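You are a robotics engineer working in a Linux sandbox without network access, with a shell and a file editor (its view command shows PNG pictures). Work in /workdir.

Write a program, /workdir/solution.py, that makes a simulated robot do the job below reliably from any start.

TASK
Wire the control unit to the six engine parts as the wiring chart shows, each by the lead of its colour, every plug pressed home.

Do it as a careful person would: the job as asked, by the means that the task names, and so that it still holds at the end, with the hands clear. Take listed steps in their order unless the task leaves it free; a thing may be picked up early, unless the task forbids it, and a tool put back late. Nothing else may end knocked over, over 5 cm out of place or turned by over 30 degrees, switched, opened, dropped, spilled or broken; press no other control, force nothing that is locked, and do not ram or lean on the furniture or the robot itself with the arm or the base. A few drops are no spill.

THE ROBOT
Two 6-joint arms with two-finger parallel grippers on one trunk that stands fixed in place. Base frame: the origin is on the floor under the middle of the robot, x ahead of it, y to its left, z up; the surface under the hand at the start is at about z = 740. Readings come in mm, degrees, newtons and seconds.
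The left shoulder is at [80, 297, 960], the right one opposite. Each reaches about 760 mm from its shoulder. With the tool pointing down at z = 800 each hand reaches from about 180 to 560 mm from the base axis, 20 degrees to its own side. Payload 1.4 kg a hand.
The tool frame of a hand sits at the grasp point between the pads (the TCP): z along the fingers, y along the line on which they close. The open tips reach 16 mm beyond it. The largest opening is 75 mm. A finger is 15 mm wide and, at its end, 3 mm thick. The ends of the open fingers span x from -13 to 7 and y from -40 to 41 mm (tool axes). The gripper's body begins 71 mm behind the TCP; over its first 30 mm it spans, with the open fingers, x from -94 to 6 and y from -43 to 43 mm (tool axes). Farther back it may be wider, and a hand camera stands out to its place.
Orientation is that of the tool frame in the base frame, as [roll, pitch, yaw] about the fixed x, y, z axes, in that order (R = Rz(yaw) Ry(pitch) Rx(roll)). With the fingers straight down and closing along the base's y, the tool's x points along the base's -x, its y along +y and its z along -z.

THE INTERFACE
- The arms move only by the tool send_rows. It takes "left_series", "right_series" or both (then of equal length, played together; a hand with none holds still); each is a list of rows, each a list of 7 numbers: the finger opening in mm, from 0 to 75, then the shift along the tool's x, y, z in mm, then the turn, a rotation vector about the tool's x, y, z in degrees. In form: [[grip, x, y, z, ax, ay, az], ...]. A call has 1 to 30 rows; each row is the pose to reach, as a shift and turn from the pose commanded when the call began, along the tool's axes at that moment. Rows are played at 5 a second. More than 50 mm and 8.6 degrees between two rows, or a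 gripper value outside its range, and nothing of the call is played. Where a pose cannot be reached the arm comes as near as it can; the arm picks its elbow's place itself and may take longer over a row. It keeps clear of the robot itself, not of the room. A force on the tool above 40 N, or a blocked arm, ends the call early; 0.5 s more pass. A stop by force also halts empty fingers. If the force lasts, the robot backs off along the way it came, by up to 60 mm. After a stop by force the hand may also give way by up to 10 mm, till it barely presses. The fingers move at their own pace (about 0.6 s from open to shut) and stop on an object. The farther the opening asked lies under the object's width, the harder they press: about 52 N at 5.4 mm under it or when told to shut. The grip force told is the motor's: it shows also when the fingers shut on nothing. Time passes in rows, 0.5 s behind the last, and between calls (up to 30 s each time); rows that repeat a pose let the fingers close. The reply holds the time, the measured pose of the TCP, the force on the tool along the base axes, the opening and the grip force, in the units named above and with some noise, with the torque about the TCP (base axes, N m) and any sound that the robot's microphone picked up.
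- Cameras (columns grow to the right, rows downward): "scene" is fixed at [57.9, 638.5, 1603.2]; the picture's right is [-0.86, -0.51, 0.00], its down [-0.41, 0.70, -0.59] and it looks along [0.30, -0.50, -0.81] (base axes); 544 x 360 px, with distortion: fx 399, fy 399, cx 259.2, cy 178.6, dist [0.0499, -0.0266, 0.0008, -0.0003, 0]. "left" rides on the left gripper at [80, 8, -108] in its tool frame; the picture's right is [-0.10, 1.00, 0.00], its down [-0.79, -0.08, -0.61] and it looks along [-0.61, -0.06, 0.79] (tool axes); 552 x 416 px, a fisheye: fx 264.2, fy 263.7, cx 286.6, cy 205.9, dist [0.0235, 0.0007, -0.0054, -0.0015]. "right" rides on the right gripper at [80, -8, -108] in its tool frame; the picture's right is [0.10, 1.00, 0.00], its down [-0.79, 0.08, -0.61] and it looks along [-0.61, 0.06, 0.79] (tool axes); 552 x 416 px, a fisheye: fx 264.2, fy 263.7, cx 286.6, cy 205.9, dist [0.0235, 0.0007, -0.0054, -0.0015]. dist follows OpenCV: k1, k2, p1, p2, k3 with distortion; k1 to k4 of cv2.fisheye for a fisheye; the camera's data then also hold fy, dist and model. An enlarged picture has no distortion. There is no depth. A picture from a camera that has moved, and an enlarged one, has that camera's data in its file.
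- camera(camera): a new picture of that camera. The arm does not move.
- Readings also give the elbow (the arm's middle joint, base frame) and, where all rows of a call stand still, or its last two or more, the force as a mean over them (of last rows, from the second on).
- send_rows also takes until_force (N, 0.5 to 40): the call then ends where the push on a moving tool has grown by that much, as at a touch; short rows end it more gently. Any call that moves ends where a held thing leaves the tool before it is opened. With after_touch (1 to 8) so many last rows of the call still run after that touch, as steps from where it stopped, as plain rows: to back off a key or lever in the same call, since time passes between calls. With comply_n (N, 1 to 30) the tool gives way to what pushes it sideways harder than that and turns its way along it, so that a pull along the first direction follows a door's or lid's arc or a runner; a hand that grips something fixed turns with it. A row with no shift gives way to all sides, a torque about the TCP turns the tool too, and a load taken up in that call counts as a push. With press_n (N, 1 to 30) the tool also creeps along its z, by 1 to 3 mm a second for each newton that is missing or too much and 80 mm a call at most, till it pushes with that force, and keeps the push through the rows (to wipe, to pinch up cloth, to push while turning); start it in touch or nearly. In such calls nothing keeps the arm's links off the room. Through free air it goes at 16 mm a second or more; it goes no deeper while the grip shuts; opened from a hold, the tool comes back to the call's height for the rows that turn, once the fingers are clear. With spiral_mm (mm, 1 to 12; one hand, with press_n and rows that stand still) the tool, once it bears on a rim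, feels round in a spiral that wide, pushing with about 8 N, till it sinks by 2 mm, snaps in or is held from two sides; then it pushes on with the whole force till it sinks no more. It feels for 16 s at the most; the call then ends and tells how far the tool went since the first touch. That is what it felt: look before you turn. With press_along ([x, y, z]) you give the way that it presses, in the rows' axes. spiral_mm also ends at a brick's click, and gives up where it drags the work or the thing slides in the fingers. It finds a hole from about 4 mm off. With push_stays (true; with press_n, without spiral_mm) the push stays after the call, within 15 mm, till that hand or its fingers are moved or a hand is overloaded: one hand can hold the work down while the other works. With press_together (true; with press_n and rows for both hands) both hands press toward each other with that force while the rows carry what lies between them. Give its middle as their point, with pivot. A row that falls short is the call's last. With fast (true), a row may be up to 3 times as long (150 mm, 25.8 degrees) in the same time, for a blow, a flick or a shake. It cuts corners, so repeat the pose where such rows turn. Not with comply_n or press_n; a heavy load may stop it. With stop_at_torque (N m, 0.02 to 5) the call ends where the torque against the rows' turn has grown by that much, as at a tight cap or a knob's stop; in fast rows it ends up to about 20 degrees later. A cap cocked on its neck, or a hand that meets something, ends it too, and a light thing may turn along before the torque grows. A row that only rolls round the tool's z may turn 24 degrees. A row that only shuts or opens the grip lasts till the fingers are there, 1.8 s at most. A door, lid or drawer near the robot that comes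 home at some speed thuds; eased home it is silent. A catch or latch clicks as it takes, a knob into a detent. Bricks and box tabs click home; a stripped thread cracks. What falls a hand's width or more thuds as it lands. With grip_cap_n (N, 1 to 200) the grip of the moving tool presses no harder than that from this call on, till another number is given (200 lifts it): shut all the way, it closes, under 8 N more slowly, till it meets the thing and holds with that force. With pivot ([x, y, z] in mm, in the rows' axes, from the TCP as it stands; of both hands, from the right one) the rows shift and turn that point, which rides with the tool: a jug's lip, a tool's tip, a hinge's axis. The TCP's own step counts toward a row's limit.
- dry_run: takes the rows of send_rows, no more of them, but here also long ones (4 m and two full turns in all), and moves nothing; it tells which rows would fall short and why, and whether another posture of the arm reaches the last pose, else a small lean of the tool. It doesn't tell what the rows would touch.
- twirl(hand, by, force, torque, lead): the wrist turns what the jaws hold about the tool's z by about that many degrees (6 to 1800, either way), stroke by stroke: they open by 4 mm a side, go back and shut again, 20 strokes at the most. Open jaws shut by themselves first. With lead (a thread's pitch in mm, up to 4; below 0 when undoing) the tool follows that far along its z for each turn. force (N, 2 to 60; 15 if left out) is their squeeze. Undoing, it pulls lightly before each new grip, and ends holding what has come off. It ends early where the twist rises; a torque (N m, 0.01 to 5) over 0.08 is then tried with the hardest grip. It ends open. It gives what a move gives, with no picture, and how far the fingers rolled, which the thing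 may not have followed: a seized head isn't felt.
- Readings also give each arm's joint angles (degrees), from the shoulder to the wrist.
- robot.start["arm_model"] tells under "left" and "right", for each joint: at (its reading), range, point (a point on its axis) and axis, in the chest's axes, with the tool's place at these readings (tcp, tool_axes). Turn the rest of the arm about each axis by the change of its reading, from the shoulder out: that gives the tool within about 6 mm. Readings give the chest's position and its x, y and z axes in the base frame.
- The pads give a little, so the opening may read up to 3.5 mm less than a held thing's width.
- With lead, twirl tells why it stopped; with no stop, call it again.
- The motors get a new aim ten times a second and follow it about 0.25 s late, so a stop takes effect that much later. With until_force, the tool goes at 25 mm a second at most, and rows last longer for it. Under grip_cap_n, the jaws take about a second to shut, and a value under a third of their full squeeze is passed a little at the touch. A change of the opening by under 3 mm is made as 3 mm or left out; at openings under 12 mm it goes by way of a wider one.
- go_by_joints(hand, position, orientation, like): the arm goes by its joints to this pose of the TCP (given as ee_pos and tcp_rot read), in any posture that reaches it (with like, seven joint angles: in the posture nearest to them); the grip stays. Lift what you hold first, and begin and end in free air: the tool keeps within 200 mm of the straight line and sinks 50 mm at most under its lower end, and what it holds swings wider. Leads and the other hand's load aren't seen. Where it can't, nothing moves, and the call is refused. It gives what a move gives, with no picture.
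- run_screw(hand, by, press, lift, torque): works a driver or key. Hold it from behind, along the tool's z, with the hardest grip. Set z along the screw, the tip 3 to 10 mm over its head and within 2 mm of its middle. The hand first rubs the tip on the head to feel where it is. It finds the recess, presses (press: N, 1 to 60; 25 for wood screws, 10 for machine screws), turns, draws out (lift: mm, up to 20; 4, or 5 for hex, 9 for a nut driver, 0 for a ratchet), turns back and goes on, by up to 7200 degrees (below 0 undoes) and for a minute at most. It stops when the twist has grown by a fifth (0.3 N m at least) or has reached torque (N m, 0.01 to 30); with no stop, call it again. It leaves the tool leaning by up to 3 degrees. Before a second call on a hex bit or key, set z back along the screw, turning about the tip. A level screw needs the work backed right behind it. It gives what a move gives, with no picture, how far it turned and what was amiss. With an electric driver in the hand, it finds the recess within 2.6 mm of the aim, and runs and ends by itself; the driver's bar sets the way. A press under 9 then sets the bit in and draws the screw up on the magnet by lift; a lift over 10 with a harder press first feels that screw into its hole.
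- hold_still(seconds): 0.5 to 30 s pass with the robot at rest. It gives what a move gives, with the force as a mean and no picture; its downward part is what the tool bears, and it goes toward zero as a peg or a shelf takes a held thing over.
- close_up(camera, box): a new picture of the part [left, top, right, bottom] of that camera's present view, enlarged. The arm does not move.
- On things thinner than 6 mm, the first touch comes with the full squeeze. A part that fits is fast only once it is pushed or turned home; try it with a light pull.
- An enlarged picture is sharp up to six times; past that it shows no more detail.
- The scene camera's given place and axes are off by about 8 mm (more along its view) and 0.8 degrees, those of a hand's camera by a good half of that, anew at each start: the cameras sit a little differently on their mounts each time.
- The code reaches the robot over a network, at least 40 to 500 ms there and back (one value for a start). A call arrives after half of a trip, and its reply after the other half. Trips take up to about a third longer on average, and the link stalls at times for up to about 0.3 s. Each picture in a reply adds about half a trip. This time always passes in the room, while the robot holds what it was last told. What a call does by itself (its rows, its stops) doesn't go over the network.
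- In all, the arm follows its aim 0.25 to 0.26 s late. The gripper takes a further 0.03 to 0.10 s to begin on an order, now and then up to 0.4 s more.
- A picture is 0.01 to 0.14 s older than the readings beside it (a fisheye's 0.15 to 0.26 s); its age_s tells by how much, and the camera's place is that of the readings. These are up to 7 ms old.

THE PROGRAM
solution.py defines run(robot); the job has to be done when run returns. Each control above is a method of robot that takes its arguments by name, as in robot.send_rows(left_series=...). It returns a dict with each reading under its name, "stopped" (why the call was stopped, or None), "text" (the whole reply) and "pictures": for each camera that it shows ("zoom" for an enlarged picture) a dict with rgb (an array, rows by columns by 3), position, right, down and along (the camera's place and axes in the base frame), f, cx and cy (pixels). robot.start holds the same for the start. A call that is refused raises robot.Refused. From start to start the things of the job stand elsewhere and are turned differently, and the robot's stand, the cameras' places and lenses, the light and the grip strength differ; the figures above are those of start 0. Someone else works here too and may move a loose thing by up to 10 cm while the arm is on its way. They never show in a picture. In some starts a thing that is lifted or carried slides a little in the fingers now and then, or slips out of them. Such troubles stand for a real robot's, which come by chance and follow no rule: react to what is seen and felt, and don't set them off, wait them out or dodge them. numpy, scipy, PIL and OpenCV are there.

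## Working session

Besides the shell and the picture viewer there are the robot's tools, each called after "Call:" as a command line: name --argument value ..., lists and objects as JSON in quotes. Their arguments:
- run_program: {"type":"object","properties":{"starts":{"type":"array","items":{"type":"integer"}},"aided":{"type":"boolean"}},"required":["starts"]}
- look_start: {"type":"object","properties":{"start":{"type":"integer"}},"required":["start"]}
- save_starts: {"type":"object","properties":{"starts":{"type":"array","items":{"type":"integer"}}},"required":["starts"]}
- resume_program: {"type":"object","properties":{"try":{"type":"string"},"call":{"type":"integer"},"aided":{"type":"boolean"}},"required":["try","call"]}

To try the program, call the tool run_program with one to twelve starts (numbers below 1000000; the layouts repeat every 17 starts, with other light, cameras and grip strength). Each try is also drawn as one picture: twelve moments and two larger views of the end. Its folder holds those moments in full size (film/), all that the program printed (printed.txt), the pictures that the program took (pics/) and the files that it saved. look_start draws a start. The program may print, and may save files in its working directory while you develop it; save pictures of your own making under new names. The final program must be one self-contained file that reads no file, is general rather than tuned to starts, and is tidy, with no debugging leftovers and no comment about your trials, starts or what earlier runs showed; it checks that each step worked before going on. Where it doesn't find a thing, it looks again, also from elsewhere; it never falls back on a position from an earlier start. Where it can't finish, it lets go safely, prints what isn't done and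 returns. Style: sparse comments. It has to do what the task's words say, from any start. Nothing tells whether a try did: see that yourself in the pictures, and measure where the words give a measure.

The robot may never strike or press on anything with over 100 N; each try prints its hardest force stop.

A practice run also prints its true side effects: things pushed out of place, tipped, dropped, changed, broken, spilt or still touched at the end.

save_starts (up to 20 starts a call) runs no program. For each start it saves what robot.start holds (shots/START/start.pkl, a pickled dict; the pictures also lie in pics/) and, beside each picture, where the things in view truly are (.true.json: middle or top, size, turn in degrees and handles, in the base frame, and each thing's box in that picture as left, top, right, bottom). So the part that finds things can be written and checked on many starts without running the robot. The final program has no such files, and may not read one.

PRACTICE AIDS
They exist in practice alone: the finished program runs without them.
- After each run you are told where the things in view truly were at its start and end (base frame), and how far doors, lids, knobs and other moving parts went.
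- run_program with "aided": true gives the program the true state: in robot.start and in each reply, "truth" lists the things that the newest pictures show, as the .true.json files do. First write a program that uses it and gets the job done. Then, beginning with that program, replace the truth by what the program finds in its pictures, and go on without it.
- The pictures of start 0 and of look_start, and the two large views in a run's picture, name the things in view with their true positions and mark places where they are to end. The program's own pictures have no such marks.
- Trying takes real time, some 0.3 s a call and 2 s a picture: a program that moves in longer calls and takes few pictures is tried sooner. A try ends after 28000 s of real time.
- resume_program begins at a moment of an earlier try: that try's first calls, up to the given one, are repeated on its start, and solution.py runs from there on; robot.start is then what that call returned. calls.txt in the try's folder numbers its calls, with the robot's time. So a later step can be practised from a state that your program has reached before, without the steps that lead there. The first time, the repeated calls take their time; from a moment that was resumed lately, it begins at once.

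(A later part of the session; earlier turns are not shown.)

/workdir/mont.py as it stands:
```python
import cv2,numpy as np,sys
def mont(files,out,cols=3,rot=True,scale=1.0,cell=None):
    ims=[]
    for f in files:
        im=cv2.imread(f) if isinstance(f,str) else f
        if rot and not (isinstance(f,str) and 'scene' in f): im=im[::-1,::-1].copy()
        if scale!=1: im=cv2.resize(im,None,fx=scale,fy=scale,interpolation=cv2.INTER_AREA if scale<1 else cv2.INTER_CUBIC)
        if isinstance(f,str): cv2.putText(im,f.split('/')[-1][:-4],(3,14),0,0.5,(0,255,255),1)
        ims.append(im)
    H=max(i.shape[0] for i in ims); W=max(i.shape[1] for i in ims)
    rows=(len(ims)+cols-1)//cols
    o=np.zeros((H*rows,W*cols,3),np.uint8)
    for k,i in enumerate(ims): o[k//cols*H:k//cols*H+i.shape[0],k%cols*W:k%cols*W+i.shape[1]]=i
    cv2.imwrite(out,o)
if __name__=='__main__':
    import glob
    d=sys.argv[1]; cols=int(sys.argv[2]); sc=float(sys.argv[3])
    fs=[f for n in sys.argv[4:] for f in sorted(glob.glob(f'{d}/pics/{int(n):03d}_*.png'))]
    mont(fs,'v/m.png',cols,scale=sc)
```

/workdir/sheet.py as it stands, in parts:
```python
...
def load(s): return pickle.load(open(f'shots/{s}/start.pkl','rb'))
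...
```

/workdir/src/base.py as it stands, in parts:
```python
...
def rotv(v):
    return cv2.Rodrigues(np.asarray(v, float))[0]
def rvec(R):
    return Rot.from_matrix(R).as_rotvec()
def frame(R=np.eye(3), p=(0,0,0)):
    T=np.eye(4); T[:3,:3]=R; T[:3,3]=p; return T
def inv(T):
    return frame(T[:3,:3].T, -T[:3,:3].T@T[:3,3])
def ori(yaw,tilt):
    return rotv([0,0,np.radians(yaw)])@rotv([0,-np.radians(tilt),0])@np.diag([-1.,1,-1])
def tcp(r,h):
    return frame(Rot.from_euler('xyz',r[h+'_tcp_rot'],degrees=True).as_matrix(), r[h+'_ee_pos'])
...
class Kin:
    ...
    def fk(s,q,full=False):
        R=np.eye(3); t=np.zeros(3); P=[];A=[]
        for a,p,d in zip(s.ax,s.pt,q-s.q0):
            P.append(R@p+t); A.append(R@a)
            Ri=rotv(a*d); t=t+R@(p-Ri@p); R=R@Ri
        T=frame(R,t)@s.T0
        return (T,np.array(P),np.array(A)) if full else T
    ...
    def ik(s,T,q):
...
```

View /workdir/v/m.png

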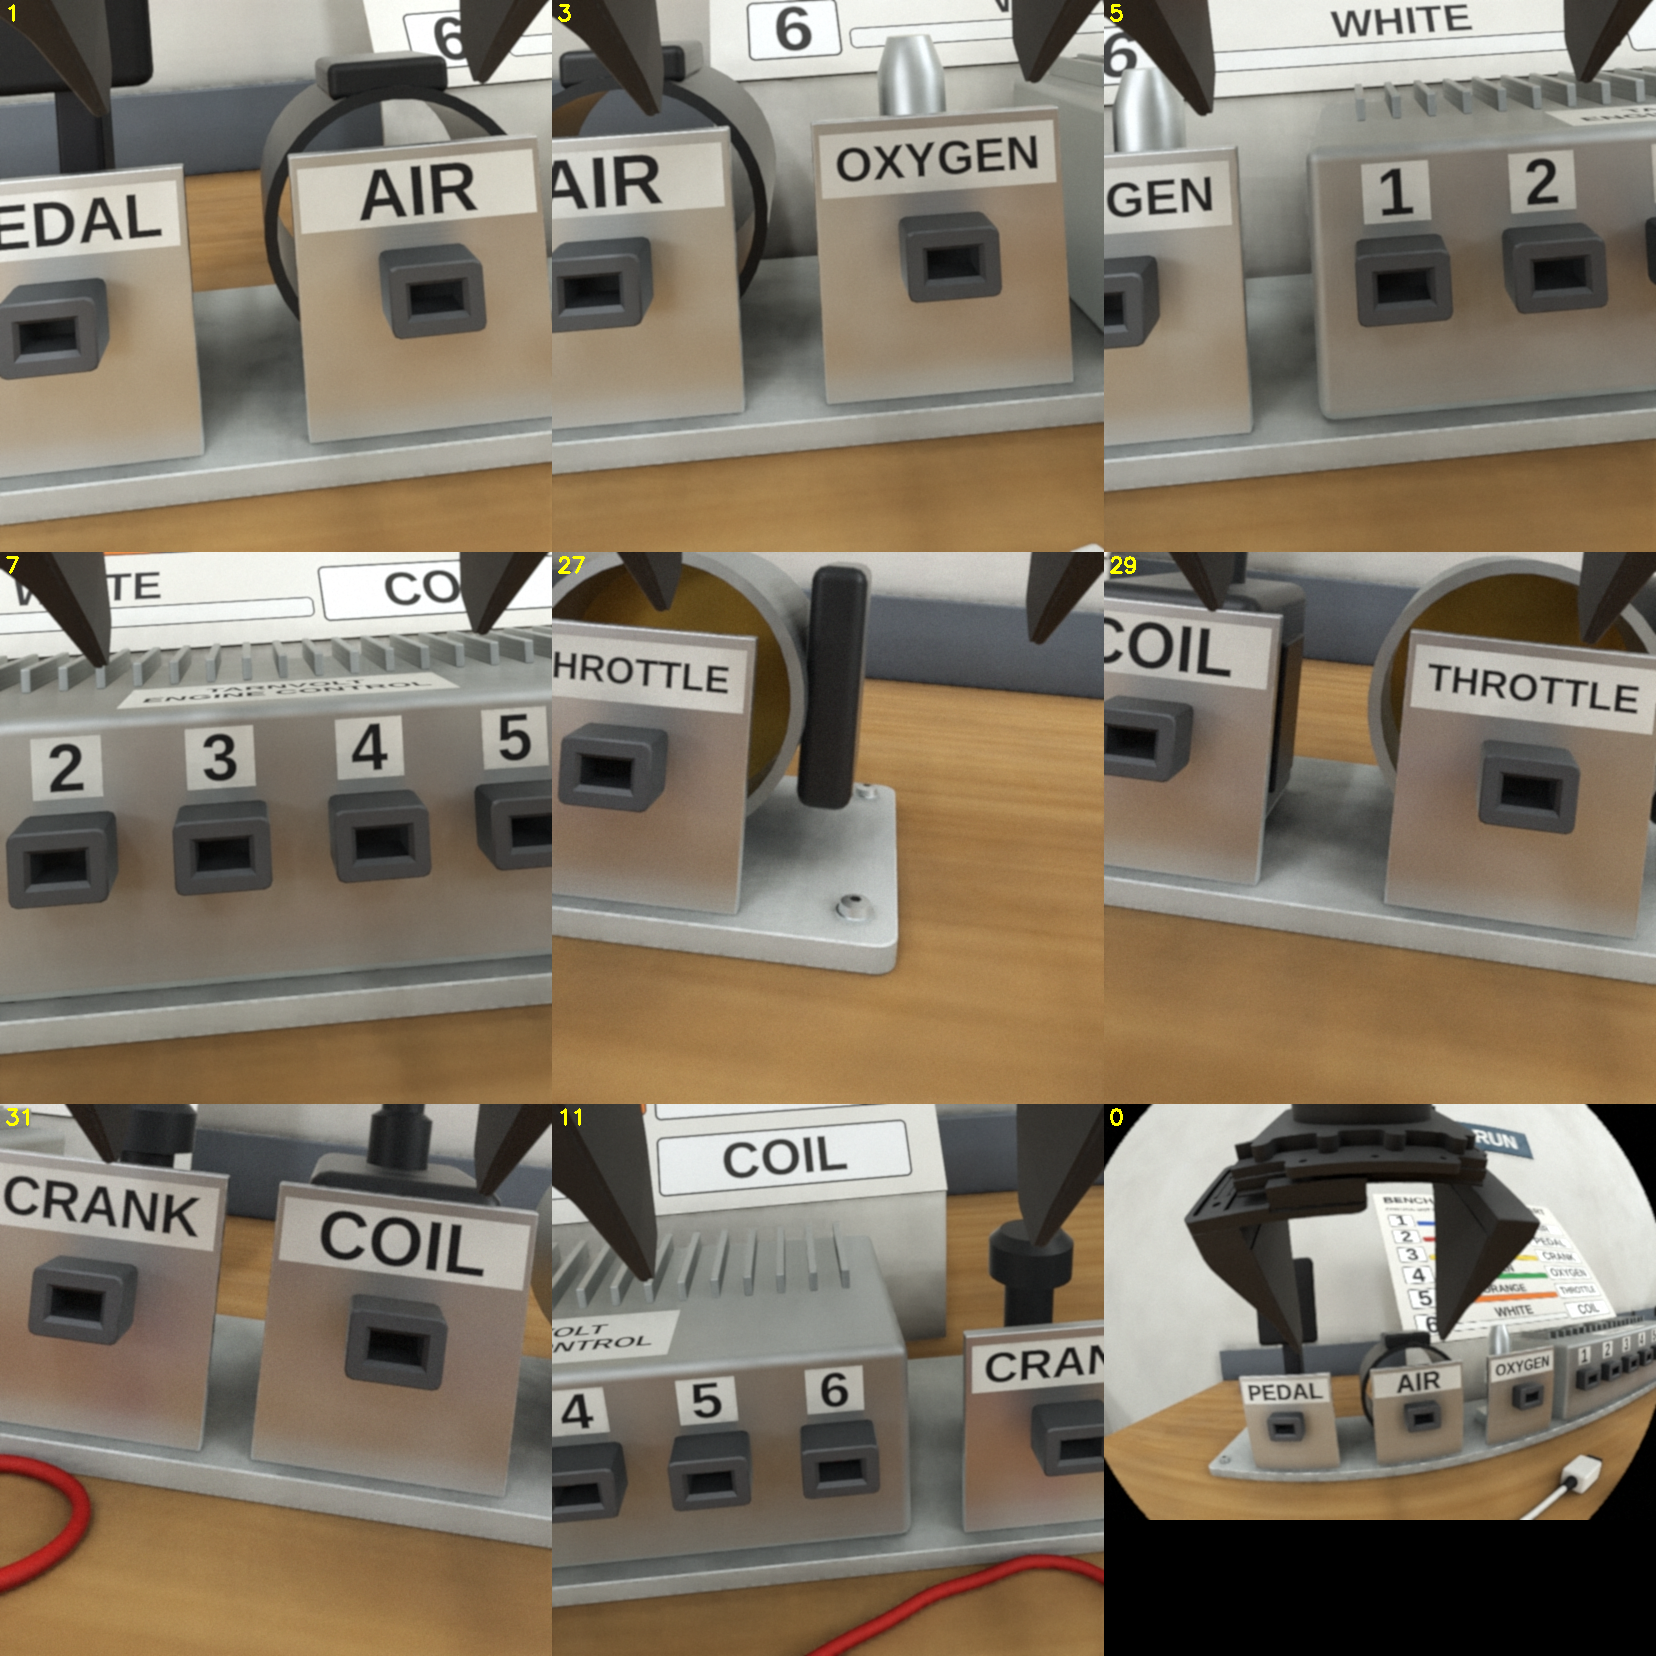

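```bash
cd /workdir; cat > src/cam.py <<'E'
class View:
    """A picture with its lens and the camera's pose as the arm reports it."""
    def __init__(s, pic):
        s.rgb = pic['rgb']
        s.f = np.array([pic['f'], pic.get('fy', pic['f'])])
        s.c = np.array([pic['cx'], pic['cy']])
        s.k = np.array(pic['dist']) if pic.get('model') == 'fisheye' else None
        u, _, vt = np.linalg.svd(np.array([pic['right'], pic['down'], pic['along']]).T)
        s.T = frame(u @ vt, pic['position'])
    def project(s, P):
        if s.k is None:
            return P[..., :2] / np.maximum(P[..., 2:], 1e-3) * s.f + s.c
        r = np.maximum(np.linalg.norm(P[..., :2], axis=-1, keepdims=True), 1e-9)
        t = np.arctan2(r, P[..., 2:]); t = np.minimum(t, 1.45); u = t * t
        return P[..., :2] / r * t * (1 + u * (s.k[0] + u * (s.k[1] + u * (s.k[2] + u * s.k[3])))) * s.f + s.c
    def rays(s, uv):
        p = (np.asarray(uv, float) - s.c) / s.f
        if s.k is None:
            d = np.concatenate([p, np.ones_like(p[..., :1])], -1)
            return d / np.linalg.norm(d, axis=-1, keepdims=True)
        r = np.maximum(np.linalg.norm(p, axis=-1, keepdims=True), 1e-9); t = np.minimum(r, 1.3)
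        for _ in range(6):
            u = t * t
            t = np.minimum(r / (1 + u * (s.k[0] + u * (s.k[1] + u * (s.k[2] + u * s.k[3])))), 1.4)
        return np.concatenate([p / r * np.sin(t), np.cos(t)], -1)
def apply(T, P):
    return np.asarray(P) @ T[:3, :3].T + T[:3, 3]
E
cat > dev.py <<'E'
exec(open('/workdir/src/base.py').read()); exec(open('/workdir/src/cam.py').read())
np.set_printoptions(suppress=True,linewidth=200,precision=2)
from mont import mont
E
cat > t2.py <<'E'
from dev import *
from scipy.optimize import least_squares
log=pickle.load(open('runs/005_start0/log.pkl','rb'))
V={i:View(log[i]['pic']) for i in range(len(log))}
def px(i,x,y):
    cells={1:(0,0),3:(1,0),5:(2,0),7:(0,1),27:(1,1),29:(2,1),31:(0,2),11:(1,2),0:(2,2)}
    cx,cy=cells[i]; h,w=V[i].rgb.shape[:2]
    return np.array([w-1-(x-552*cx),h-1-(y-552*cy)])
obs={'PEDAL':[(1,47,334),(0,1285,1428)],'AIR':[(1,437,297),(3,592,290),(0,1423,1418)],'OXY':[(3,952,262),(0,1530,1396)],'1':[(5,1403,286),(0,1593,1379)],'2':[(5,1560,273),(7,59,865),(0,1614,1371)],
'3':[(7,222,856)],'4':[(7,382,843),(11,582,1490)],'5':[(11,708,1481)],'6':[(11,840,1470)],'CRANK':[(31,77,1303)],'COIL':[(31,394,1346),(29,1132,741)],'THR':[(29,1528,792),(27,606,773)]}
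for n,o in obs.items():
    for i,x,y in o:
        v=V[i]; d=v.T[:3,:3]@v.rays(px(i,x,y)); c=v.T[:3,3]
        print(n,i,c,[np.round(c+d*(X-c[0])/d[0],0)[1:] for X in (480,500,520)])
E
python3 t2.py
```

```text
PEDAL 1 [321.  449.3 858.4] [array([501., 789.]), array([508., 780.]), array([514., 772.])]
PEDAL 0 [321.1 449.2 858.3] [array([500., 788.]), array([507., 779.]), array([513., 771.])]
AIR 1 [321.  449.3 858.4] [array([410., 787.]), array([405., 778.]), array([400., 769.])]
AIR 3 [320.8 351.6 852.5] [array([403., 789.]), array([410., 781.]), array([416., 774.])]
AIR 0 [321.1 449.2 858.3] [array([410., 786.]), array([405., 777.]), array([400., 768.])]
OXY 3 [320.8 351.6 852.5] [array([319., 788.]), array([315., 779.]), array([310., 771.])]
OXY 0 [321.1 449.2 858.3] [array([326., 786.]), array([310., 777.]), array([294., 768.])]
1 5 [319.2 250.1 854.1] [array([242., 788.]), array([241., 779.]), array([240., 771.])]
1 0 [321.1 449.2 858.3] [array([250., 783.]), array([225., 774.]), array([200., 764.])]
2 5 [319.2 250.1 854.1] [array([204., 787.]), array([198., 779.]), array([192., 770.])]
2 7 [320.6 151.2 856. ] [array([198., 790.]), array([204., 782.]), array([210., 774.])]
2 0 [321.1 449.2 858.3] [array([215., 783.]), array([185., 774.]), array([156., 764.])]
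3 7 [320.6 151.2 856. ] [array([161., 789.]), array([162., 780.]), array([163., 772.])]
4 7 [320.6 151.2 856. ] [array([123., 788.]), array([119., 780.]), array([116., 771.])]
4 11 [310.5  50.  939.7] [array([119., 800.]), array([127., 784.]), array([135., 767.])]
5 11 [310.5  50.  939.7] [array([ 83., 798.]), array([ 87., 782.]), array([ 91., 765.])]
6 11 [310.5  50.  939.7] [array([ 45., 797.]), array([ 45., 780.]), array([ 44., 763.])]
CRANK 31 [320.6 -90.  854.2] [array([-32., 805.]), array([-25., 799.]), array([-18., 793.])]
COIL 31 [320.6 -90.  854.2] [array([-108.,  802.]), array([-110.,  796.]), array([-113.,  789.])]
COIL 29 [ 319.7 -190.2  853.2] [array([-120.,  806.]), array([-111.,  800.]), array([-102.,  794.])]
THR 29 [ 319.7 -190.2  853.2] [array([-215.,  802.]), array([-219.,  796.]), array([-222.,  790.])]
THR 27 [ 324.1 -288.5  856.5] [array([-228.,  804.]), array([-220.,  798.]), array([-212.,  791.])]
```

```bash
cd /workdir; cat > src/edges.py <<'E'
def sample(img, uv):
    uv = np.asarray(uv, np.float32); flat = uv.reshape(-1, 2); n = len(flat)
    flat = np.concatenate([flat, np.zeros((-n % 1024, 2), np.float32)]).reshape(-1, 1024, 2)
    out = cv2.remap(img, flat, None, cv2.INTER_LINEAR, borderMode=cv2.BORDER_REPLICATE)
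    return out.reshape((-1,) + img.shape[2:])[:n].reshape(uv.shape[:-1] + img.shape[2:])

def line(a, b, out, n):
    """Edge samples as rows of point, direction and the side called outside."""
    a, b = np.asarray(a, float), np.asarray(b, float)
    t = (np.arange(n)[:, None] + .5) / n
    return np.hstack([a + t * (b - a), np.tile((b - a) / np.linalg.norm(b - a), (n, 1)), np.tile(out, (n, 1))])

def rect(x, y, z, w, h, ny, nz, inset=.8):
    w, h = w / 2, h / 2
    return np.vstack([line((x, y - w + inset, z + s * h), (x, y + w - inset, z + s * h), (0, 0, s), ny) for s in (1, -1)] +
                     [line((x, y + s * w, z - h + inset), (x, y + s * w, z + h - inset), (0, s, 0), nz) for s in (1, -1)])

def outline(centre, half, r, eye, counts, eye0=None):
    rows = []; centre = np.asarray(centre, float); E = np.eye(3); inner = np.asarray(half) - r
    for a in range(3):
        b, c = (a + 1) % 3, (a + 2) % 3
        for sb in (1, -1):
            for sc in (1, -1):
                e = centre + sb * inner[b] * E[b] + sc * inner[c] * E[c]
                v = (eye if eye0 is None else eye0[0]) - (e if eye0 is None else eye0[1]+(sb*eye0[2][b]*E[b]+sc*eye0[2][c]*E[c]))
                if (v[b] * sb > 0) == (v[c] * sc > 0): continue
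                v = eye - e
                n = np.cross(E[a], v); n /= np.linalg.norm(n)
                n *= np.sign(n[b] * sb + n[c] * sc)
                d = (inner[a] - .3) * E[a]
                rows.append(line(e + r * n - d, e + r * n + d, n, counts[a]))
    return np.vstack(rows)

def image_normals(v, T, S):
    P = apply(T, S[:, :3]); R = T[:3, :3]
    uv = v.project(P); t = v.project(P + .2 * S[:, 3:6] @ R.T) - uv
    t /= np.linalg.norm(t, axis=1, keepdims=True) + 1e-12
    n = t[:, ::-1] * [1, -1]
    n *= np.sign(np.sum(n * (v.project(P + .2 * S[:, 6:9] @ R.T) - uv), 1, keepdims=True))
    return uv, t, n
E
cat >> dev.py <<'E'
exec(open('/workdir/src/edges.py').read())
E
cat > ba.py <<'E'
from dev import *
from scipy.optimize import least_squares
from scipy.ndimage import gaussian_filter1d
import scipy.sparse as sp
P0=dict(y0=365,y1=267,y2=172,pitch=40,y9=-170,y10=-252,y11=-362,sw=24,sh=19,sd=13,r=1.2,hw=13.5,hh=8.5,hd=1.5,nx=13,nw=18,nh=16,nz=21,lx=13,lw=58,lh=17,lz=22,bx=8,bz=-40,px=13,pw=60,pz=33,bt=-33,ex=13)
def ys(p): return [p['y0'],p['y1'],p['y2']]+[p['pitch']*(2.5-i) for i in range(6)]+[p['y9'],p['y10'],p['y11']]
def model(p,eye,eye0,which):
    S=[];pol=[];kind=[]
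    def add(s,q,k): S.append(s); pol.extend([q]*len(s)); kind.extend([k]*len(s))
    for i in which:
        y=ys(p)[i]; ecu=3<=i<9; d=p['ex'] if ecu else p['sd']
        add(outline((d/2,y,0),(d/2,p['sw']/2,p['sh']/2),p['r'],eye,(3,6,5),(eye0,np.array([6.5,ys(P0)[i],0]),np.array([5.3,10.8,8.3]))),1,0)
        h=rect(p['hd'],y,0,p['hw'],p['hh'],4,2)
        add(h[4:8],1,1)
        add(h[8:10] if eye0[1]>y else h[10:],1,1)
        add(h[:4],1,1)
        if ecu: add(rect(p['nx'],y,p['nz'],p['nw'],p['nh'],4,4),-1,2)
        else: add(rect(p['lx'],y,p['lz'],p['lw'],p['lh'],10,3),-1,3)
        add(line((p['bx'],y-20,p['bz']),(p['bx'],y+20,p['bz']),(0,0,-1),4),-1,4)
    return np.vstack(S),np.array(pol),np.array(kind)
def search(g,uv,t,n,pol,R):
    k=np.arange(-R-3,R+3.01,.5)
    pts=uv[:,None,None]+k[None,:,None,None]*n[:,None,None]+np.array([-1.5,0,1.5])[None,None,:,None]*t[:,None,None]
    pr=sample(g,pts).mean(2); d=gaussian_filter1d(pr,1.5,axis=1,order=1)*pol[:,None]*2
    w=d*np.exp(-.5*(k/R)**2); w[:,:3]=w[:,-3:]=-1
    j=w.argmax(1); i=np.arange(len(j)); j=np.clip(j,1,len(k)-2)
    a,b,c=d[i,j-1],d[i,j],d[i,j+1]
    off=k[j]+.5*np.clip(.5*(a-c)/np.minimum(a-2*b+c,-1e-9),-1,1)
    return uv+off[:,None]*n,b
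def pert(T,x): return frame(rotv(x[3:]/200),x[:3])@T
def holes(v):
    g=cv2.GaussianBlur(v.rgb.max(2).astype(np.float32),(0,0),2)
    ring=cv2.morphologyEx(g,cv2.MORPH_CLOSE,np.ones((45,45)))
    m=((g<0.5*ring)&(g<35)).astype(np.uint8)
    n,l,st,c=cv2.connectedComponentsWithStats(m)
    return [c[i] for i in range(1,n) if 300<st[i,4]<3000 and 1.2<st[i,2]/st[i,3]<3.2 and st[i,4]>.55*st[i,2]*st[i,3]]
if __name__=='__main__':
    log=pickle.load(open('runs/005_start0/log.pkl','rb'))
    B=frame(np.eye(3),(497,143,783)); p=dict(P0); pics=[]
    for i,e in enumerate(log):
        if e['box'] is None: continue
        v=View(e['pic']); T=inv(v.T)@B; H=holes(v)
        if len(H)<1: print('skip',i); continue
        C=np.array([(2,y,0) for y in ys(p)],float)
        bias=np.array([0,0.]) 
        uv=v.project(apply(T,C)); best=None
        for h in H:
            for k in range(12):
                s=h-uv[k]
                if np.linalg.norm(s*[1.5,1])>110: continue
                D=np.linalg.norm((uv+s)[None]-np.array(H)[:,None],axis=2); sc=np.minimum(D.min(1),30).sum()+.1*np.linalg.norm(s)
                if best is None or sc<best[0]: best=(sc,[(a,D[a].argmin()) for a in range(len(H)) if D[a].min()<30])
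        if best is None: print('skip',i); continue
        m=best[1]
        x=least_squares(lambda x:np.r_[(v.project(apply(pert(T,x),C[[b for a,b in m]]))-np.array([H[a] for a,b in m])).ravel(),x*.2],np.zeros(6)).x
        g=np.log(v.rgb.astype(np.float32)[...,2]+10)
        pics.append(dict(i=i,v=v,T=pert(T,x),g=g,n=len(m)))
    names=[k for k in P0 if k not in('pitch','px','pw','pz','bt')]
    for it,R in enumerate([12,10,8,6,5,4,3,3,2,2]):
        for q in pics:
            v=q['v'];T=q['T']; q['eye']=eye=inv(T)[:3,3]
            uv=v.project(apply(T,[(0,y,0) for y in ys(p)])); q['which']=np.where((uv>-60).all(1)&(uv<610).all(1))[0]
            S,pol,kind=model(p,eye,eye,q['which']); uv,t,n=image_normals(v,T,S)
            q['obs'],st=search(q['g'],uv,t,n,pol,R); q['nrm']=n; q['kind']=kind
            q['w']=((uv>6).all(1)&(uv<545).all(1)&(st>0.012))*np.where(kind==1,.5,1)
        def res1(q,p,x):
            T=pert(q['T'],x); S,_,_=model(p,q['eye'],q['eye'],q['which'])
            return np.sum((q['v'].project(apply(T,S[:,:3]))-q['obs'])*q['nrm'],1)
        for _ in range(3):
            N=len(names); A=np.zeros((N+6*len(pics),)*2); b=np.zeros(len(A)); allr=[]
            for j,q in enumerate(pics):
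                r=res1(q,p,np.zeros(6)); Jm=[]
                for k in names: Jm.append((res1(q,{**p,k:p[k]+.01},np.zeros(6))-r)/.01)
                for k in range(6): Jm.append((res1(q,p,np.eye(6)[k]*.01)-r)/.01)
                Jm=np.array(Jm).T; w=q['w']/(1+(r/(R/4))**2); idx=np.r_[np.arange(N),N+6*j+np.arange(6)]
                A[np.ix_(idx,idx)]+=Jm.T@(Jm*w[:,None]); b[idx]+=Jm.T@(w*r); allr.append(r[q['w']>0]); q['r']=r
            d=-np.linalg.solve(A+np.diag(np.r_[np.full(N,1. if it>1 else 30),np.full(6*len(pics),.05)]),b)
            for k,dd in zip(names,d): p[k]+=dd
            for j,q in enumerate(pics): q['T']=pert(q['T'],d[N+6*j:N+6*j+6])
        print(it,np.median(np.abs(np.concatenate(allr))))
    print({k:round(float(v),2) for k,v in p.items()})
    ims=[]
    for q in pics:
        print(q['i'],q['n'],round(np.median(np.abs(q['r'][q['w']>0])),2),(q['v'].T@q['T'])[:3,3],np.degrees(rvec((q['v'].T@q['T'])[:3,:3])))
        im=q['v'].rgb[...,::-1].copy(); S,_,_=model(p,q['eye'],q['eye'],q['which'])
        for u in q['v'].project(apply(q['T'],S[:,:3])): cv2.circle(im,(int(u[0]*16),int(u[1]*16)),20,(0,255,0),-1,cv2.LINE_AA,4)
        ims.append(im)
    mont(ims[1::4][:6],'v/m.png',3)
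    pickle.dump((p,pics),open('ba.pkl','wb'))
E
time python3 ba.py
```

```text
skip 51
0 0.7181893871210514
1 0.469558134641036
2 0.34140428557806
3 0.3105494338095222
4 0.2954724993713155
5 0.25820556282223783
6 0.22859821272219177
7 0.2205408062689403
8 0.19863658829533248
9 0.18227355020076386
{'y0': 362.18, 'y1': 266.2, 'y2': 176.15, 'pitch': 40.0, 'y9': -170.77, 'y10': -252.94, 'y11': -357.05, 'sw': 24.24, 'sh': 18.34, 'sd': 15.74, 'r': 2.82, 'hw': 13.16, 'hh': 7.12, 'hd': 2.42, 'nx': 13.89, 'nw': 18.21, 'nh': 16.2, 'nz': 20.96, 'lx': 13.8, 'lw': 64.36, 'lh': 17.31, 'lz': 24.02, 'bx': 7.64, 'bz': -40.26, 'px': 13.0, 'pw': 60.0, 'pz': 33.0, 'bt': -33.0, 'ex': 15.76}
1 2 0.76 [484.66 141.93 778.59] [ 0.75 -8.15 -0.38]
3 2 0.57 [486.35 140.32 779.13] [ 1.   -8.06 -0.45]
5 2 0.18 [486.17 141.11 781.88] [ 1.06  0.75 -0.45]
7 4 0.16 [486.85 141.3  784.8 ] [ 1.3   0.5  -0.15]
9 2 0.17 [487.38 141.38 788.08] [ 1.22  0.32 -0.37]
11 3 0.15 [488.26 144.78 790.38] [ 1.24  0.46 -0.18]
13 4 0.14 [486.64 144.07 787.57] [ 1.16  0.48 -0.39]
15 3 0.16 [485.29 143.51 784.33] [ 0.94  0.77 -0.52]
17 2 0.19 [484.53 142.19 781.81] [ 1.14  0.7  -0.16]
19 2 0.12 [482.43 141.7  781.67] [ 0.78  0.75 -0.45]
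21 2 0.18 [484.74 138.7  780.66] [ 1.05  1.3  -0.39]
23 1 0.13 [486.14 142.31 783.37] [ 0.81  0.39 -0.64]
25 4 0.13 [486.07 139.34 786.42] [ 1.29  0.96 -0.51]
27 1 0.66 [485.92 134.35 806.6 ] [  1.39 -11.27   0.81]
29 2 0.89 [494.22 139.33 806.74] [  1.55 -10.75  -0.67]
31 2 0.24 [491.22 143.13 808.04] [ 2.23 -1.72 -0.73]
33 1 1.37 [506.29 143.45 790.62] [-2.16 -7.36 -5.25]
35 3 0.15 [484.53 151.33 803.72] [ 3.08 -1.49 -0.76]
37 4 0.2 [490.74 150.14 803.04] [ 2.77 -1.57 -1.08]
39 2 0.14 [493.96 148.83 805.98] [ 2.47 -1.65 -0.93]
41 2 0.13 [497.21 141.   807.05] [ 1.95 -1.92 -0.94]
43 2 0.13 [500.18 137.55 805.66] [ 1.19 -2.16 -0.97]
45 1 0.14 [499.92 133.34 803.3 ] [ 0.67 -2.02 -0.56]
47 1 0.22 [494.99 138.68 804.49] [ 1.1  -1.73 -0.46]
49 1 0.16 [491.9  144.1  804.96] [ 1.86 -2.04 -0.77]
real	1m13.170s
user	1m12.940s
sys	0m0.318s
```

View /workdir/v/m.png

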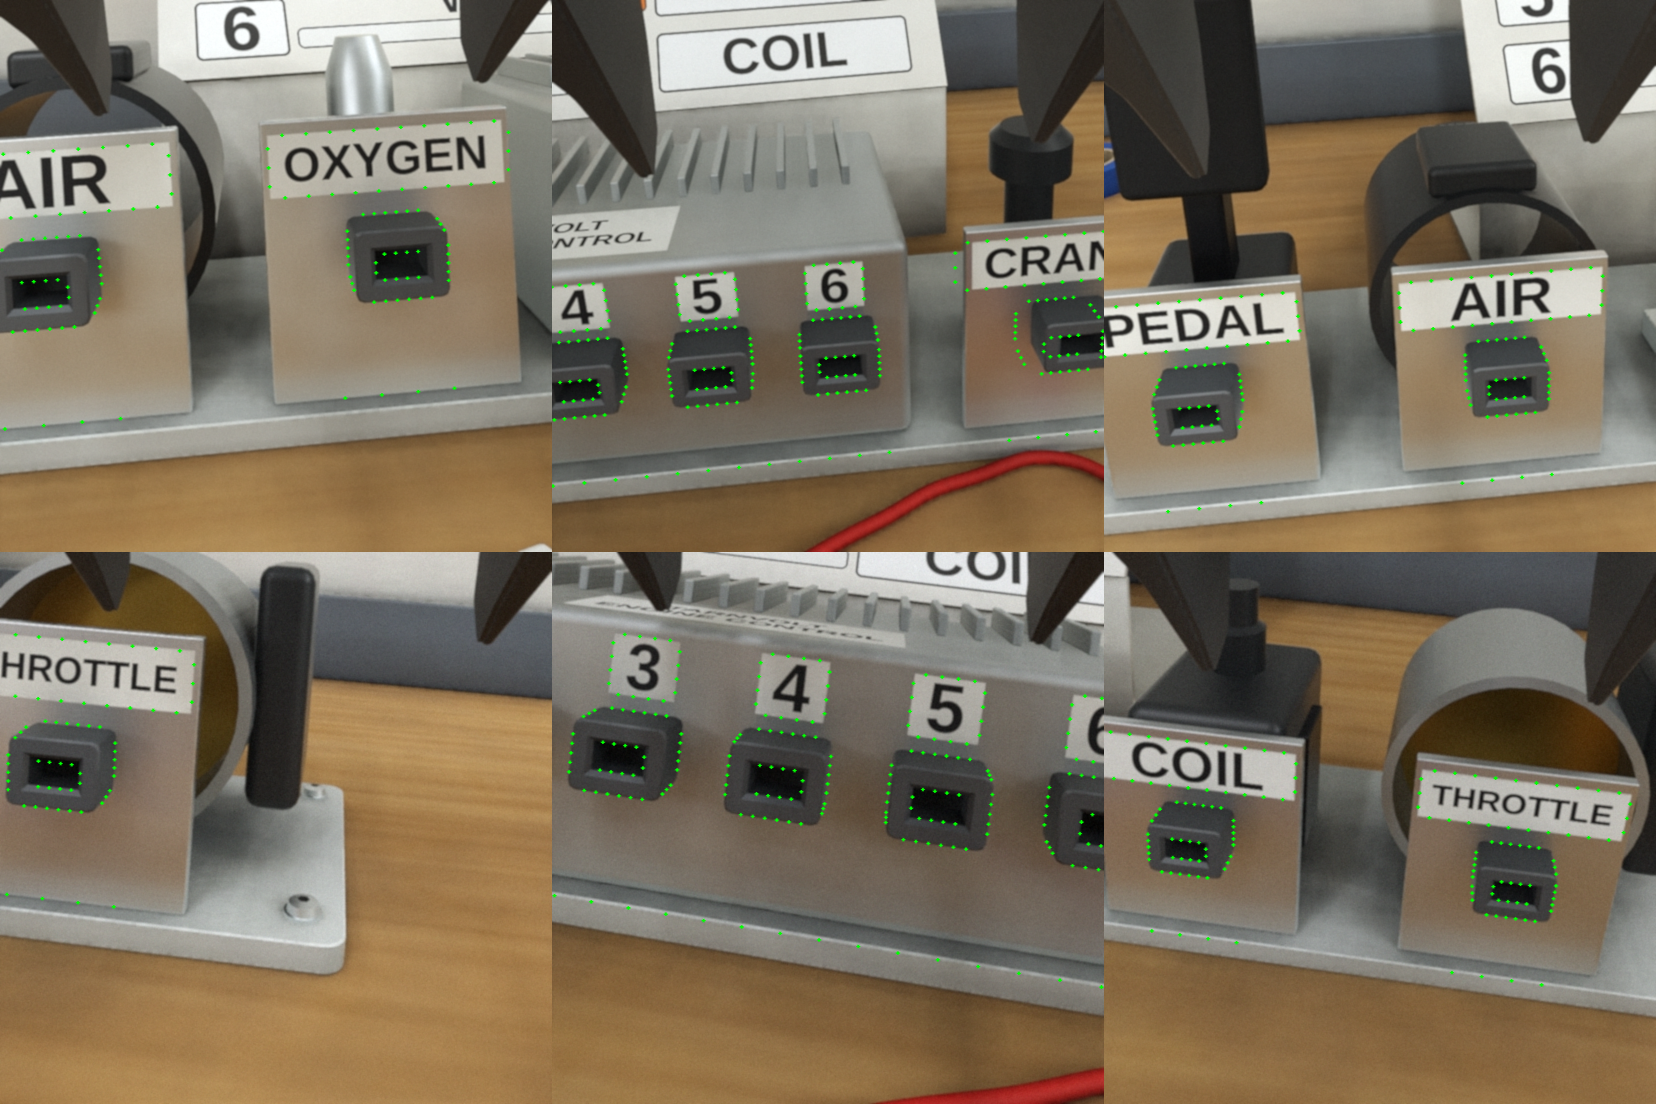

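```bash
cd /workdir; python3 - <<'E'
s=open('ba.py').read()
s=s.replace("y0=365,y1=267,y2=172","y0=362,y1=266,y2=176").replace("y9=-170,y10=-252,y11=-362,sw=24,sh=19,sd=13,r=1.2,hw=13.5,hh=8.5,hd=1.5,nx=13,nw=18,nh=16,nz=21,lx=13,lw=58,lh=17,lz=22,bx=8,bz=-40,px=13,pw=60,pz=33,bt=-33,ex=13",
"y9=-176,y10=-258,y11=-362,sw=24.2,sh=18.3,sd=15.5,r=2,hw=13.2,hh=7.2,hd=2.4,nx=13.9,nw=18,nh=16,nz=21,lx=13.9,lw=62,lh=17,lz=24,bx=8,bz=-42,px=13,pw=60,pz=33,bt=-33,ex=15.5")
s=s.replace("q['obs'],st=search(q['g'],uv,t,n,pol,R);","q['obs'],st=search(q['g'],uv,t,n,pol,R); o2,s2=search(q['c'],uv,t,n,pol,R); q['obs'][kind==4]=o2[kind==4]; st[kind==4]=s2[kind==4];")
s=s.replace("g=g,n=len(m))","g=g,n=len(m),c=g-np.log(v.rgb.astype(np.float32)[...,0]+10))")
s=s.replace("g=np.log(v.rgb.astype(np.float32)[...,2]+10)","g=np.log(v.rgb.astype(np.float32)[...,2]+60)").replace("[...,0]+10","[...,0]+60").replace("st>0.012","st>0.006")
s=s.replace("x*.2]","x*[.2,.2,.2,1,1,1]]")
s=s.replace("pickle.load(open('runs/005_start0/log.pkl','rb'))","pickle.load(open('runs/005_start0/log.pkl','rb'))")
s=s.replace("[12,10,8,6,5,4,3,3,2,2]","[12,8,6,5,4,3,2,2]")
open('ba.py','w').write(s)
E
time python3 ba.py
```

```text
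skip 51
0 0.585847575202638
1 0.3304732404323798
2 0.22447479434035816
3 0.21304609031864566
4 0.19649927912645074
5 0.17551296286809653
6 0.16130343545467465
7 0.15912203451489865
{'y0': 362.1, 'y1': 266.09, 'y2': 176.05, 'pitch': 40.0, 'y9': -175.97, 'y10': -257.94, 'y11': -361.89, 'sw': 24.31, 'sh': 18.47, 'sd': 15.87, 'r': 2.98, 'hw': 13.21, 'hh': 7.23, 'hd': 2.47, 'nx': 13.86, 'nw': 18.18, 'nh': 16.16, 'nz': 20.99, 'lx': 13.79, 'lw': 64.17, 'lh': 17.17, 'lz': 24.01, 'bx': 8.01, 'bz': -40.47, 'px': 13.0, 'pw': 60.0, 'pz': 33.0, 'bt': -33.0, 'ex': 15.85}
1 2 0.14 [485.49 141.98 779.33] [ 0.85  0.76 -0.13]
3 2 0.13 [486.   140.44 780.35] [ 1.02  0.8  -0.36]
5 2 0.15 [486.27 141.11 781.81] [ 1.12  0.75 -0.34]
7 4 0.15 [486.85 141.29 784.79] [ 1.31  0.57 -0.12]
9 2 0.15 [487.29 141.37 788.11] [ 1.28  0.42 -0.19]
11 4 0.15 [488.23 144.77 790.38] [ 1.17  0.64 -0.27]
13 4 0.13 [486.6  144.08 787.58] [ 1.15  0.64 -0.41]
15 4 0.16 [485.34 143.51 784.28] [ 1.02  0.88 -0.41]
17 2 0.14 [483.29 142.38 782.74] [ 0.92  0.94 -0.46]
19 2 0.13 [482.44 141.78 781.7 ] [ 0.79  1.   -0.44]
21 2 0.13 [484.72 138.8  780.68] [ 1.06  1.52 -0.38]
23 1 0.13 [486.13 142.33 783.38] [ 0.82  0.45 -0.59]
25 4 0.14 [486.03 139.34 786.42] [ 1.29  1.04 -0.53]
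27 1 0.16 [501.77 139.56 802.41] [ 0.41 -2.29 -1.63]
29 2 0.14 [495.23 144.38 807.49] [ 1.45 -2.   -0.92]
31 2 0.13 [491.06 148.2  808.29] [ 2.23 -1.89 -0.76]
33 2 0.18 [488.01 150.4  806.68] [ 2.7  -1.45 -0.9 ]
35 3 0.17 [484.47 151.32 803.75] [ 3.08 -1.24 -0.72]
37 4 0.21 [490.72 150.14 803.04] [ 2.77 -1.44 -1.08]
39 3 0.17 [493.67 148.71 806.13] [ 2.41 -1.6  -0.99]
41 2 0.21 [496.62 146.05 807.62] [ 1.99 -1.91 -0.86]
43 2 0.19 [500.12 142.44 805.87] [ 1.17 -2.05 -1.  ]
45 1 0.18 [498.63 138.07 804.05] [ 0.75 -1.98 -0.4 ]
47 1 0.53 [504.9  143.24 801.03] [ 0.44 -0.18 -2.2 ]
49 1 0.11 [491.36 149.33 805.32] [ 1.87 -2.03 -0.73]
real	0m54.102s
user	0m53.802s
sys	0m0.384s
```

```bash
cd /workdir; cat > t3.py <<'E'
from dev import *
from scipy.optimize import least_squares
import ba
log=pickle.load(open('runs/005_start0/log.pkl','rb')); st=pickle.load(open('shots/0/start.pkl','rb'))
p,pics=pickle.load(open('ba.pkl','rb'))
K={h:Kin(st,h) for h in('left','right')}
D=[]
for q in pics:
    if q['i'] in (27,47): continue
    e=log[q['i']]; h=e['hand']; r=e['read']; T=tcp(r,h); qq=np.radians(r[h+'_joint angles'])[J]
    X=inv(T)@q['v'].T
    D.append((h,K[h].ik(T,qq),X,q['T'],q['i']))
print(D[0][2],D[-1][2])
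def res(x,show=False,grav=True):
    B=frame(rotv([0,0,x[2]/57.3]),(x[0],x[1],782)); out=[]
    for h,q,X,Tcb,i in D:
        o=3+18*(h=='right'); k=K[h]
        T,P,A=k.fk(q,True); tq=np.array([A[j]@np.cross((T[:3,3]-P[j]),[0,0,-1]) for j in range(6)])/400
        C=k.fk(q+np.radians(x[o:o+6]+grav*x[o+12:o+18]*tq))@X@frame(rotv(np.radians(x[o+9:o+12])),x[o+6:o+9])
        Bm=C@Tcb; near=apply(inv(Tcb),[0,0,180.])
        e=np.r_[apply(Bm,near)-apply(B,near),np.degrees(rvec(Bm[:3,:3]@B[:3,:3].T))]
        if show: print(h,i,e)
        out.append(e*[1,1,1,3,3,3])
    pr=np.tile(np.r_[[.3]*6,[.2]*3,[1.5]*3,[.5]*6],2)
    return np.r_[np.concatenate(out),x[3:]*pr]
for g in (0,1):
    x=least_squares(lambda x:res(x,False,g),np.r_[490,143,0,np.zeros(36)]).x
    print(x[:3]); print(x[3:].reshape(6,6)); res(x,True,g)
E
python3 t3.py
```

```text
[[  -0.1    -0.79   -0.61   79.7 ]
 [   1.     -0.08   -0.06    8.92]
 [   0.     -0.61    0.79 -108.52]
 [   0.      0.      0.      1.  ]] [[   0.1    -0.79   -0.61   79.6 ]
 [   1.      0.08    0.06   -7.77]
 [   0.     -0.61    0.79 -107.43]
 [   0.      0.      0.      1.  ]]
[490.   134.05  -0.8 ]
[[ 0.74  0.1   0.65 -1.41 -0.39  0.84]
 [ 1.12 -2.55  4.27 -0.21 -0.06 -0.11]
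 [-0.    0.    0.    0.    0.   -0.  ]
 [-1.23  0.72  0.48  1.49 -0.6  -1.13]
 [ 2.92 -6.22  3.55 -0.63  0.01 -0.19]
 [ 0.    0.    0.    0.    0.    0.  ]]
left 1 [-0.4   0.66 -0.19  0.1  -0.14  0.07]
left 3 [ 0.35 -1.16  0.05  0.08 -0.08 -0.15]
left 5 [-0.14 -0.69 -0.27 -0.05 -0.05 -0.15]
left 7 [-0.31 -0.77  0.26 -0.03 -0.07  0.08]
left 9 [-0.25 -0.78  0.63 -0.16 -0.07  0.04]
left 11 [ 1.46  1.35  0.94 -0.15  0.16  0.25]
left 13 [ 0.43  1.05  0.53 -0.07 -0.    0.11]
left 15 [ 0.59  1.07 -0.53 -0.05  0.1   0.09]
left 17 [-0.29  0.68 -0.39  0.06  0.04  0.04]
left 19 [-0.02  0.85 -0.45  0.11  0.06  0.05]
left 21 [-0.05 -0.86 -0.69  0.22  0.33 -0.04]
left 23 [-0.55 -1.   -0.12 -0.24 -0.01 -0.26]
left 25 [-0.81 -0.94 -0.04  0.09  0.14 -0.1 ]
right 29 [-0.68  0.82 -0.97 -0.21 -0.01 -0.11]
right 31 [-0.9   1.67 -0.76 -0.06 -0.12  0.02]
right 33 [-0.79  1.9   0.13  0.01  0.06 -0.16]
right 35 [-0.83  1.71  1.11  0.16  0.08 -0.02]
right 37 [ 2.02 -0.67  1.04  0.2  -0.   -0.24]
right 39 [ 1.2  -0.67  0.7   0.15  0.07 -0.12]
right 41 [ 0.64 -1.23 -0.03  0.16 -0.01  0.05]
right 43 [ 0.07 -1.27 -0.49 -0.03  0.02 -0.06]
right 45 [ 0.42 -2.15 -0.93  0.35  0.1   0.55]
right 49 [-1.16  0.42 -0.73 -0.52  0.33 -0.07]
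[489.15 131.34  -1.13]
[[ 1.11 -0.97  0.68 -1.49 -0.3   0.87]
 [ 1.01 -2.99  4.49 -0.09 -0.11 -0.16]
 [-0.    0.96  0.01  0.24 -0.41 -0.01]
 [-1.08 -1.92  1.56  1.09 -0.24 -0.96]
 [ 2.2  -8.43  3.84  0.02  0.02 -0.14]
 [-0.    1.42 -0.18  0.28 -1.87  0.02]]
left 1 [-0.3   0.49 -0.43  0.11 -0.06  0.04]
left 3 [ 0.45 -1.23  0.14  0.09 -0.06 -0.15]
left 5 [-0.06 -0.68 -0.12 -0.06 -0.05 -0.14]
left 7 [-0.33 -0.66  0.09 -0.04 -0.04  0.1 ]
left 9 [-0.39 -0.54 -0.2  -0.12  0.01  0.07]
left 11 [ 1.25  1.43  0.26 -0.13  0.19  0.26]
left 13 [ 0.32  1.07  0.59 -0.1  -0.03  0.12]
left 15 [ 0.54  1.07 -0.11 -0.06  0.03  0.09]
left 17 [-0.32  0.67  0.03  0.09 -0.02  0.04]
left 19 [-0.08  0.77 -0.4   0.16  0.08  0.04]
left 21 [ 0.11 -0.71 -0.33  0.2   0.26 -0.03]
left 23 [-0.6  -1.16  0.07 -0.19 -0.02 -0.29]
left 25 [-0.57 -0.82  0.24  0.04  0.03 -0.1 ]
right 29 [-0.08  1.07 -0.48 -0.15 -0.04 -0.15]
right 31 [-0.52  1.17 -0.28  0.04 -0.1  -0.06]
right 33 [-0.56  1.08  0.08  0.04  0.14 -0.25]
right 35 [-0.69  1.08 -0.22  0.03  0.22 -0.09]
right 37 [ 1.67 -0.22 -0.27  0.06  0.15 -0.18]
right 39 [ 0.62 -0.92  0.58  0.14  0.11 -0.07]
right 41 [ 0.11 -1.4   0.34  0.19 -0.08  0.09]
right 43 [-0.31 -0.9  -0.12 -0.07 -0.11 -0.  ]
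right 45 [ 0.37 -0.94 -0.75  0.15 -0.02  0.63]
right 49 [-0.62  0.29  0.81 -0.28 -0.03  0.  ]
```

```bash
cd /workdir; cat > src/exp2.py <<'E'
def run(robot):
    st={'r':robot.start}; log=[]; out=open('out.txt','w')
    cmd={h:tcp(robot.start,h) for h in ('left','right')}
    def move(h,p,R,g,hold=1):
        T=frame(R,p); D=inv(cmd[h])@T
        d=D[:3,3]; rv=np.degrees(rvec(D[:3,:3]))
        n=int(max(np.linalg.norm(d)/30,np.linalg.norm(rv)/7,1))+1
        rows=[[g,*(d*k/n),*(rv*k/n)] for k in range(1,n+1)]
        rows+=[rows[-1]]*hold
        st['r']=r=robot.send_rows(**{h+'_series':rows}); cmd[h]=T
        M=tcp(r,h)
        print('move',h,p,n,r['stopped'],np.round(M[:3,3],1),np.round(np.degrees(rvec(M[:3,:3]@R.T)),1),r[h+'_force'],r[h+'_width'],file=out)
    def snap(c,box=None,tag=''):
        r=robot.camera(camera=c) if box is None else robot.close_up(camera=c,box=box)
        log.append(dict(hand=c,tag=tag,read={k:v for k,v in st['r'].items() if k!='pictures'},pic=list(r['pictures'].values())[0],box=box,cmd=cmd[c].copy()))
        return View(log[-1]['pic'])
    def zoom(c,P,half,tag):
        v=snap(c); u=v.project(apply(inv(v.T),P)); snap(c,[int(u[0]-half),int(u[1]-half),int(u[0]+half),int(u[1]+half)],tag)
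    move('right',[300,-100,900],ori(0,0),75)
    move('left',[350,130,860],ori(0,0),75)
    move('right',[370,-20,900],ori(90,50),75)
    zoom('right',[370,130,890],70,'finger'); zoom('right',[350,130,860],40,'finger')
    move('left',[350,130,860],ori(-45,0),20,3)
    zoom('right',[370,130,890],70,'finger')
    move('left',[350,130,860],ori(-90,0),20,3)
    zoom('right',[350,130,890],70,'finger')
    move('left',[350,330,900],ori(0,0),75)
    for g in (75,40,20,0):
        move('right',[370,-20,900],ori(90,30),g,4); snap('right'); snap('right',[190,130,380,290],'own')
    for P,yaw in (((414,173),113),((356,-31),87),((265,-25),90)):
        for dy,tilt,z in ((0,30,790),(50,10,820),(-60,20,830)):
            move('right',[*P,z],ori(yaw+dy*(1 if dy<0 else -.5),tilt),40); zoom('right',[*P,747],50,'plug')
    move('right',[300,-300,950],ori(0,10),75); snap('right',None,'over')
    for P,yaw in (((429,310),-77),((291,336),-81),((304,120),-100)):
        for dy,tilt,z in ((0,30,790),(50,10,820),(110,20,830)):
            move('left',[*P,z],ori(yaw+dy,tilt),40); zoom('left',[*P,747],50,'plug')
    move('left',[380,250,980],ori(0,15),75); snap('left',None,'over')
    move('left',[440,200,830],ori(0,30),20)
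    for ax in range(3):
        for s in [1,2,3,4,5,6,5,4,3,2,1,0,-1,-2,-3,-4,-5,0]:
            p=np.array([440,200,830.]); p[ax]+=s*1.5; move('left',p,ori(0,30),20,0)
    pickle.dump(log,open('log.pkl','wb')); out.close()
E
cat src/base.py src/cam.py src/exp2.py > solution.py
```

```text
(no output)
```

Call:
run_program --starts '[0]'

```text
start 0: the program ran to its end; ended at 171 s after 139 calls; force stops 0; side effects: none; picture: runs/006_start0/film.png
truly, at the start (base frame, mm): blue lead middle [372.0, -159.0, 743.0]; blue plug middle [356.0, -31.0, 747.0], turned -3.0 degrees; blue plug middle [402.0, -33.0, 747.0], turned -3.0 degrees; red lead middle [444.0, 46.0, 743.0]; red plug middle [372.0, 155.0, 747.0], turned 23.0 degrees; red plug middle [414.0, 173.0, 747.0], turned 23.0 degrees; yellow lead middle [289.0, -153.0, 743.0]; yellow plug middle [265.0, -25.0, 747.0], turned 0.0 degrees; yellow plug middle [311.0, -25.0, 747.0], turned 0.0 degrees; green lead middle [248.0, 459.0, 743.0]; green plug middle [246.0, 329.0, 747.0], turned -171.0 degrees; green plug middle [291.0, 336.0, 747.0], turned -171.0 degrees; orange lead middle [279.0, 235.0, 743.0]; orange plug middle [258.0, 128.0, 747.0], turned 170.0 degrees; orange plug middle [304.0, 120.0, 747.0], turned 170.0 degrees; white lead middle [377.0, 429.0, 743.0]
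truly, at the end (base frame, mm): blue lead middle [347.0, -171.0, 743.0]; blue plug middle [299.0, -42.0, 747.0], turned 12.0 degrees; blue plug middle [326.0, -57.0, 747.0], turned 29.0 degrees; red lead middle [438.0, 39.0, 743.0]; red plug middle [375.0, 146.0, 747.0], turned 15.0 degrees; red plug middle [415.0, 173.0, 747.0], turned 21.0 degrees; yellow lead middle [281.0, -153.0, 743.0]; yellow plug middle [254.0, -26.0, 747.0], turned 7.0 degrees; yellow plug middle [275.0, -27.0, 747.0], turned 11.0 degrees; green lead middle [248.0, 459.0, 743.0]; green plug middle [246.0, 329.0, 747.0], turned -171.0 degrees; green plug middle [291.0, 336.0, 747.0], turned -171.0 degrees; orange lead middle [279.0, 235.0, 743.0]; orange plug middle [258.0, 128.0, 747.0], turned 170.0 degrees; orange plug middle [304.0, 120.0, 747.0], turned 170.0 degrees; white lead middle [377.0, 429.0, 743.0]
```

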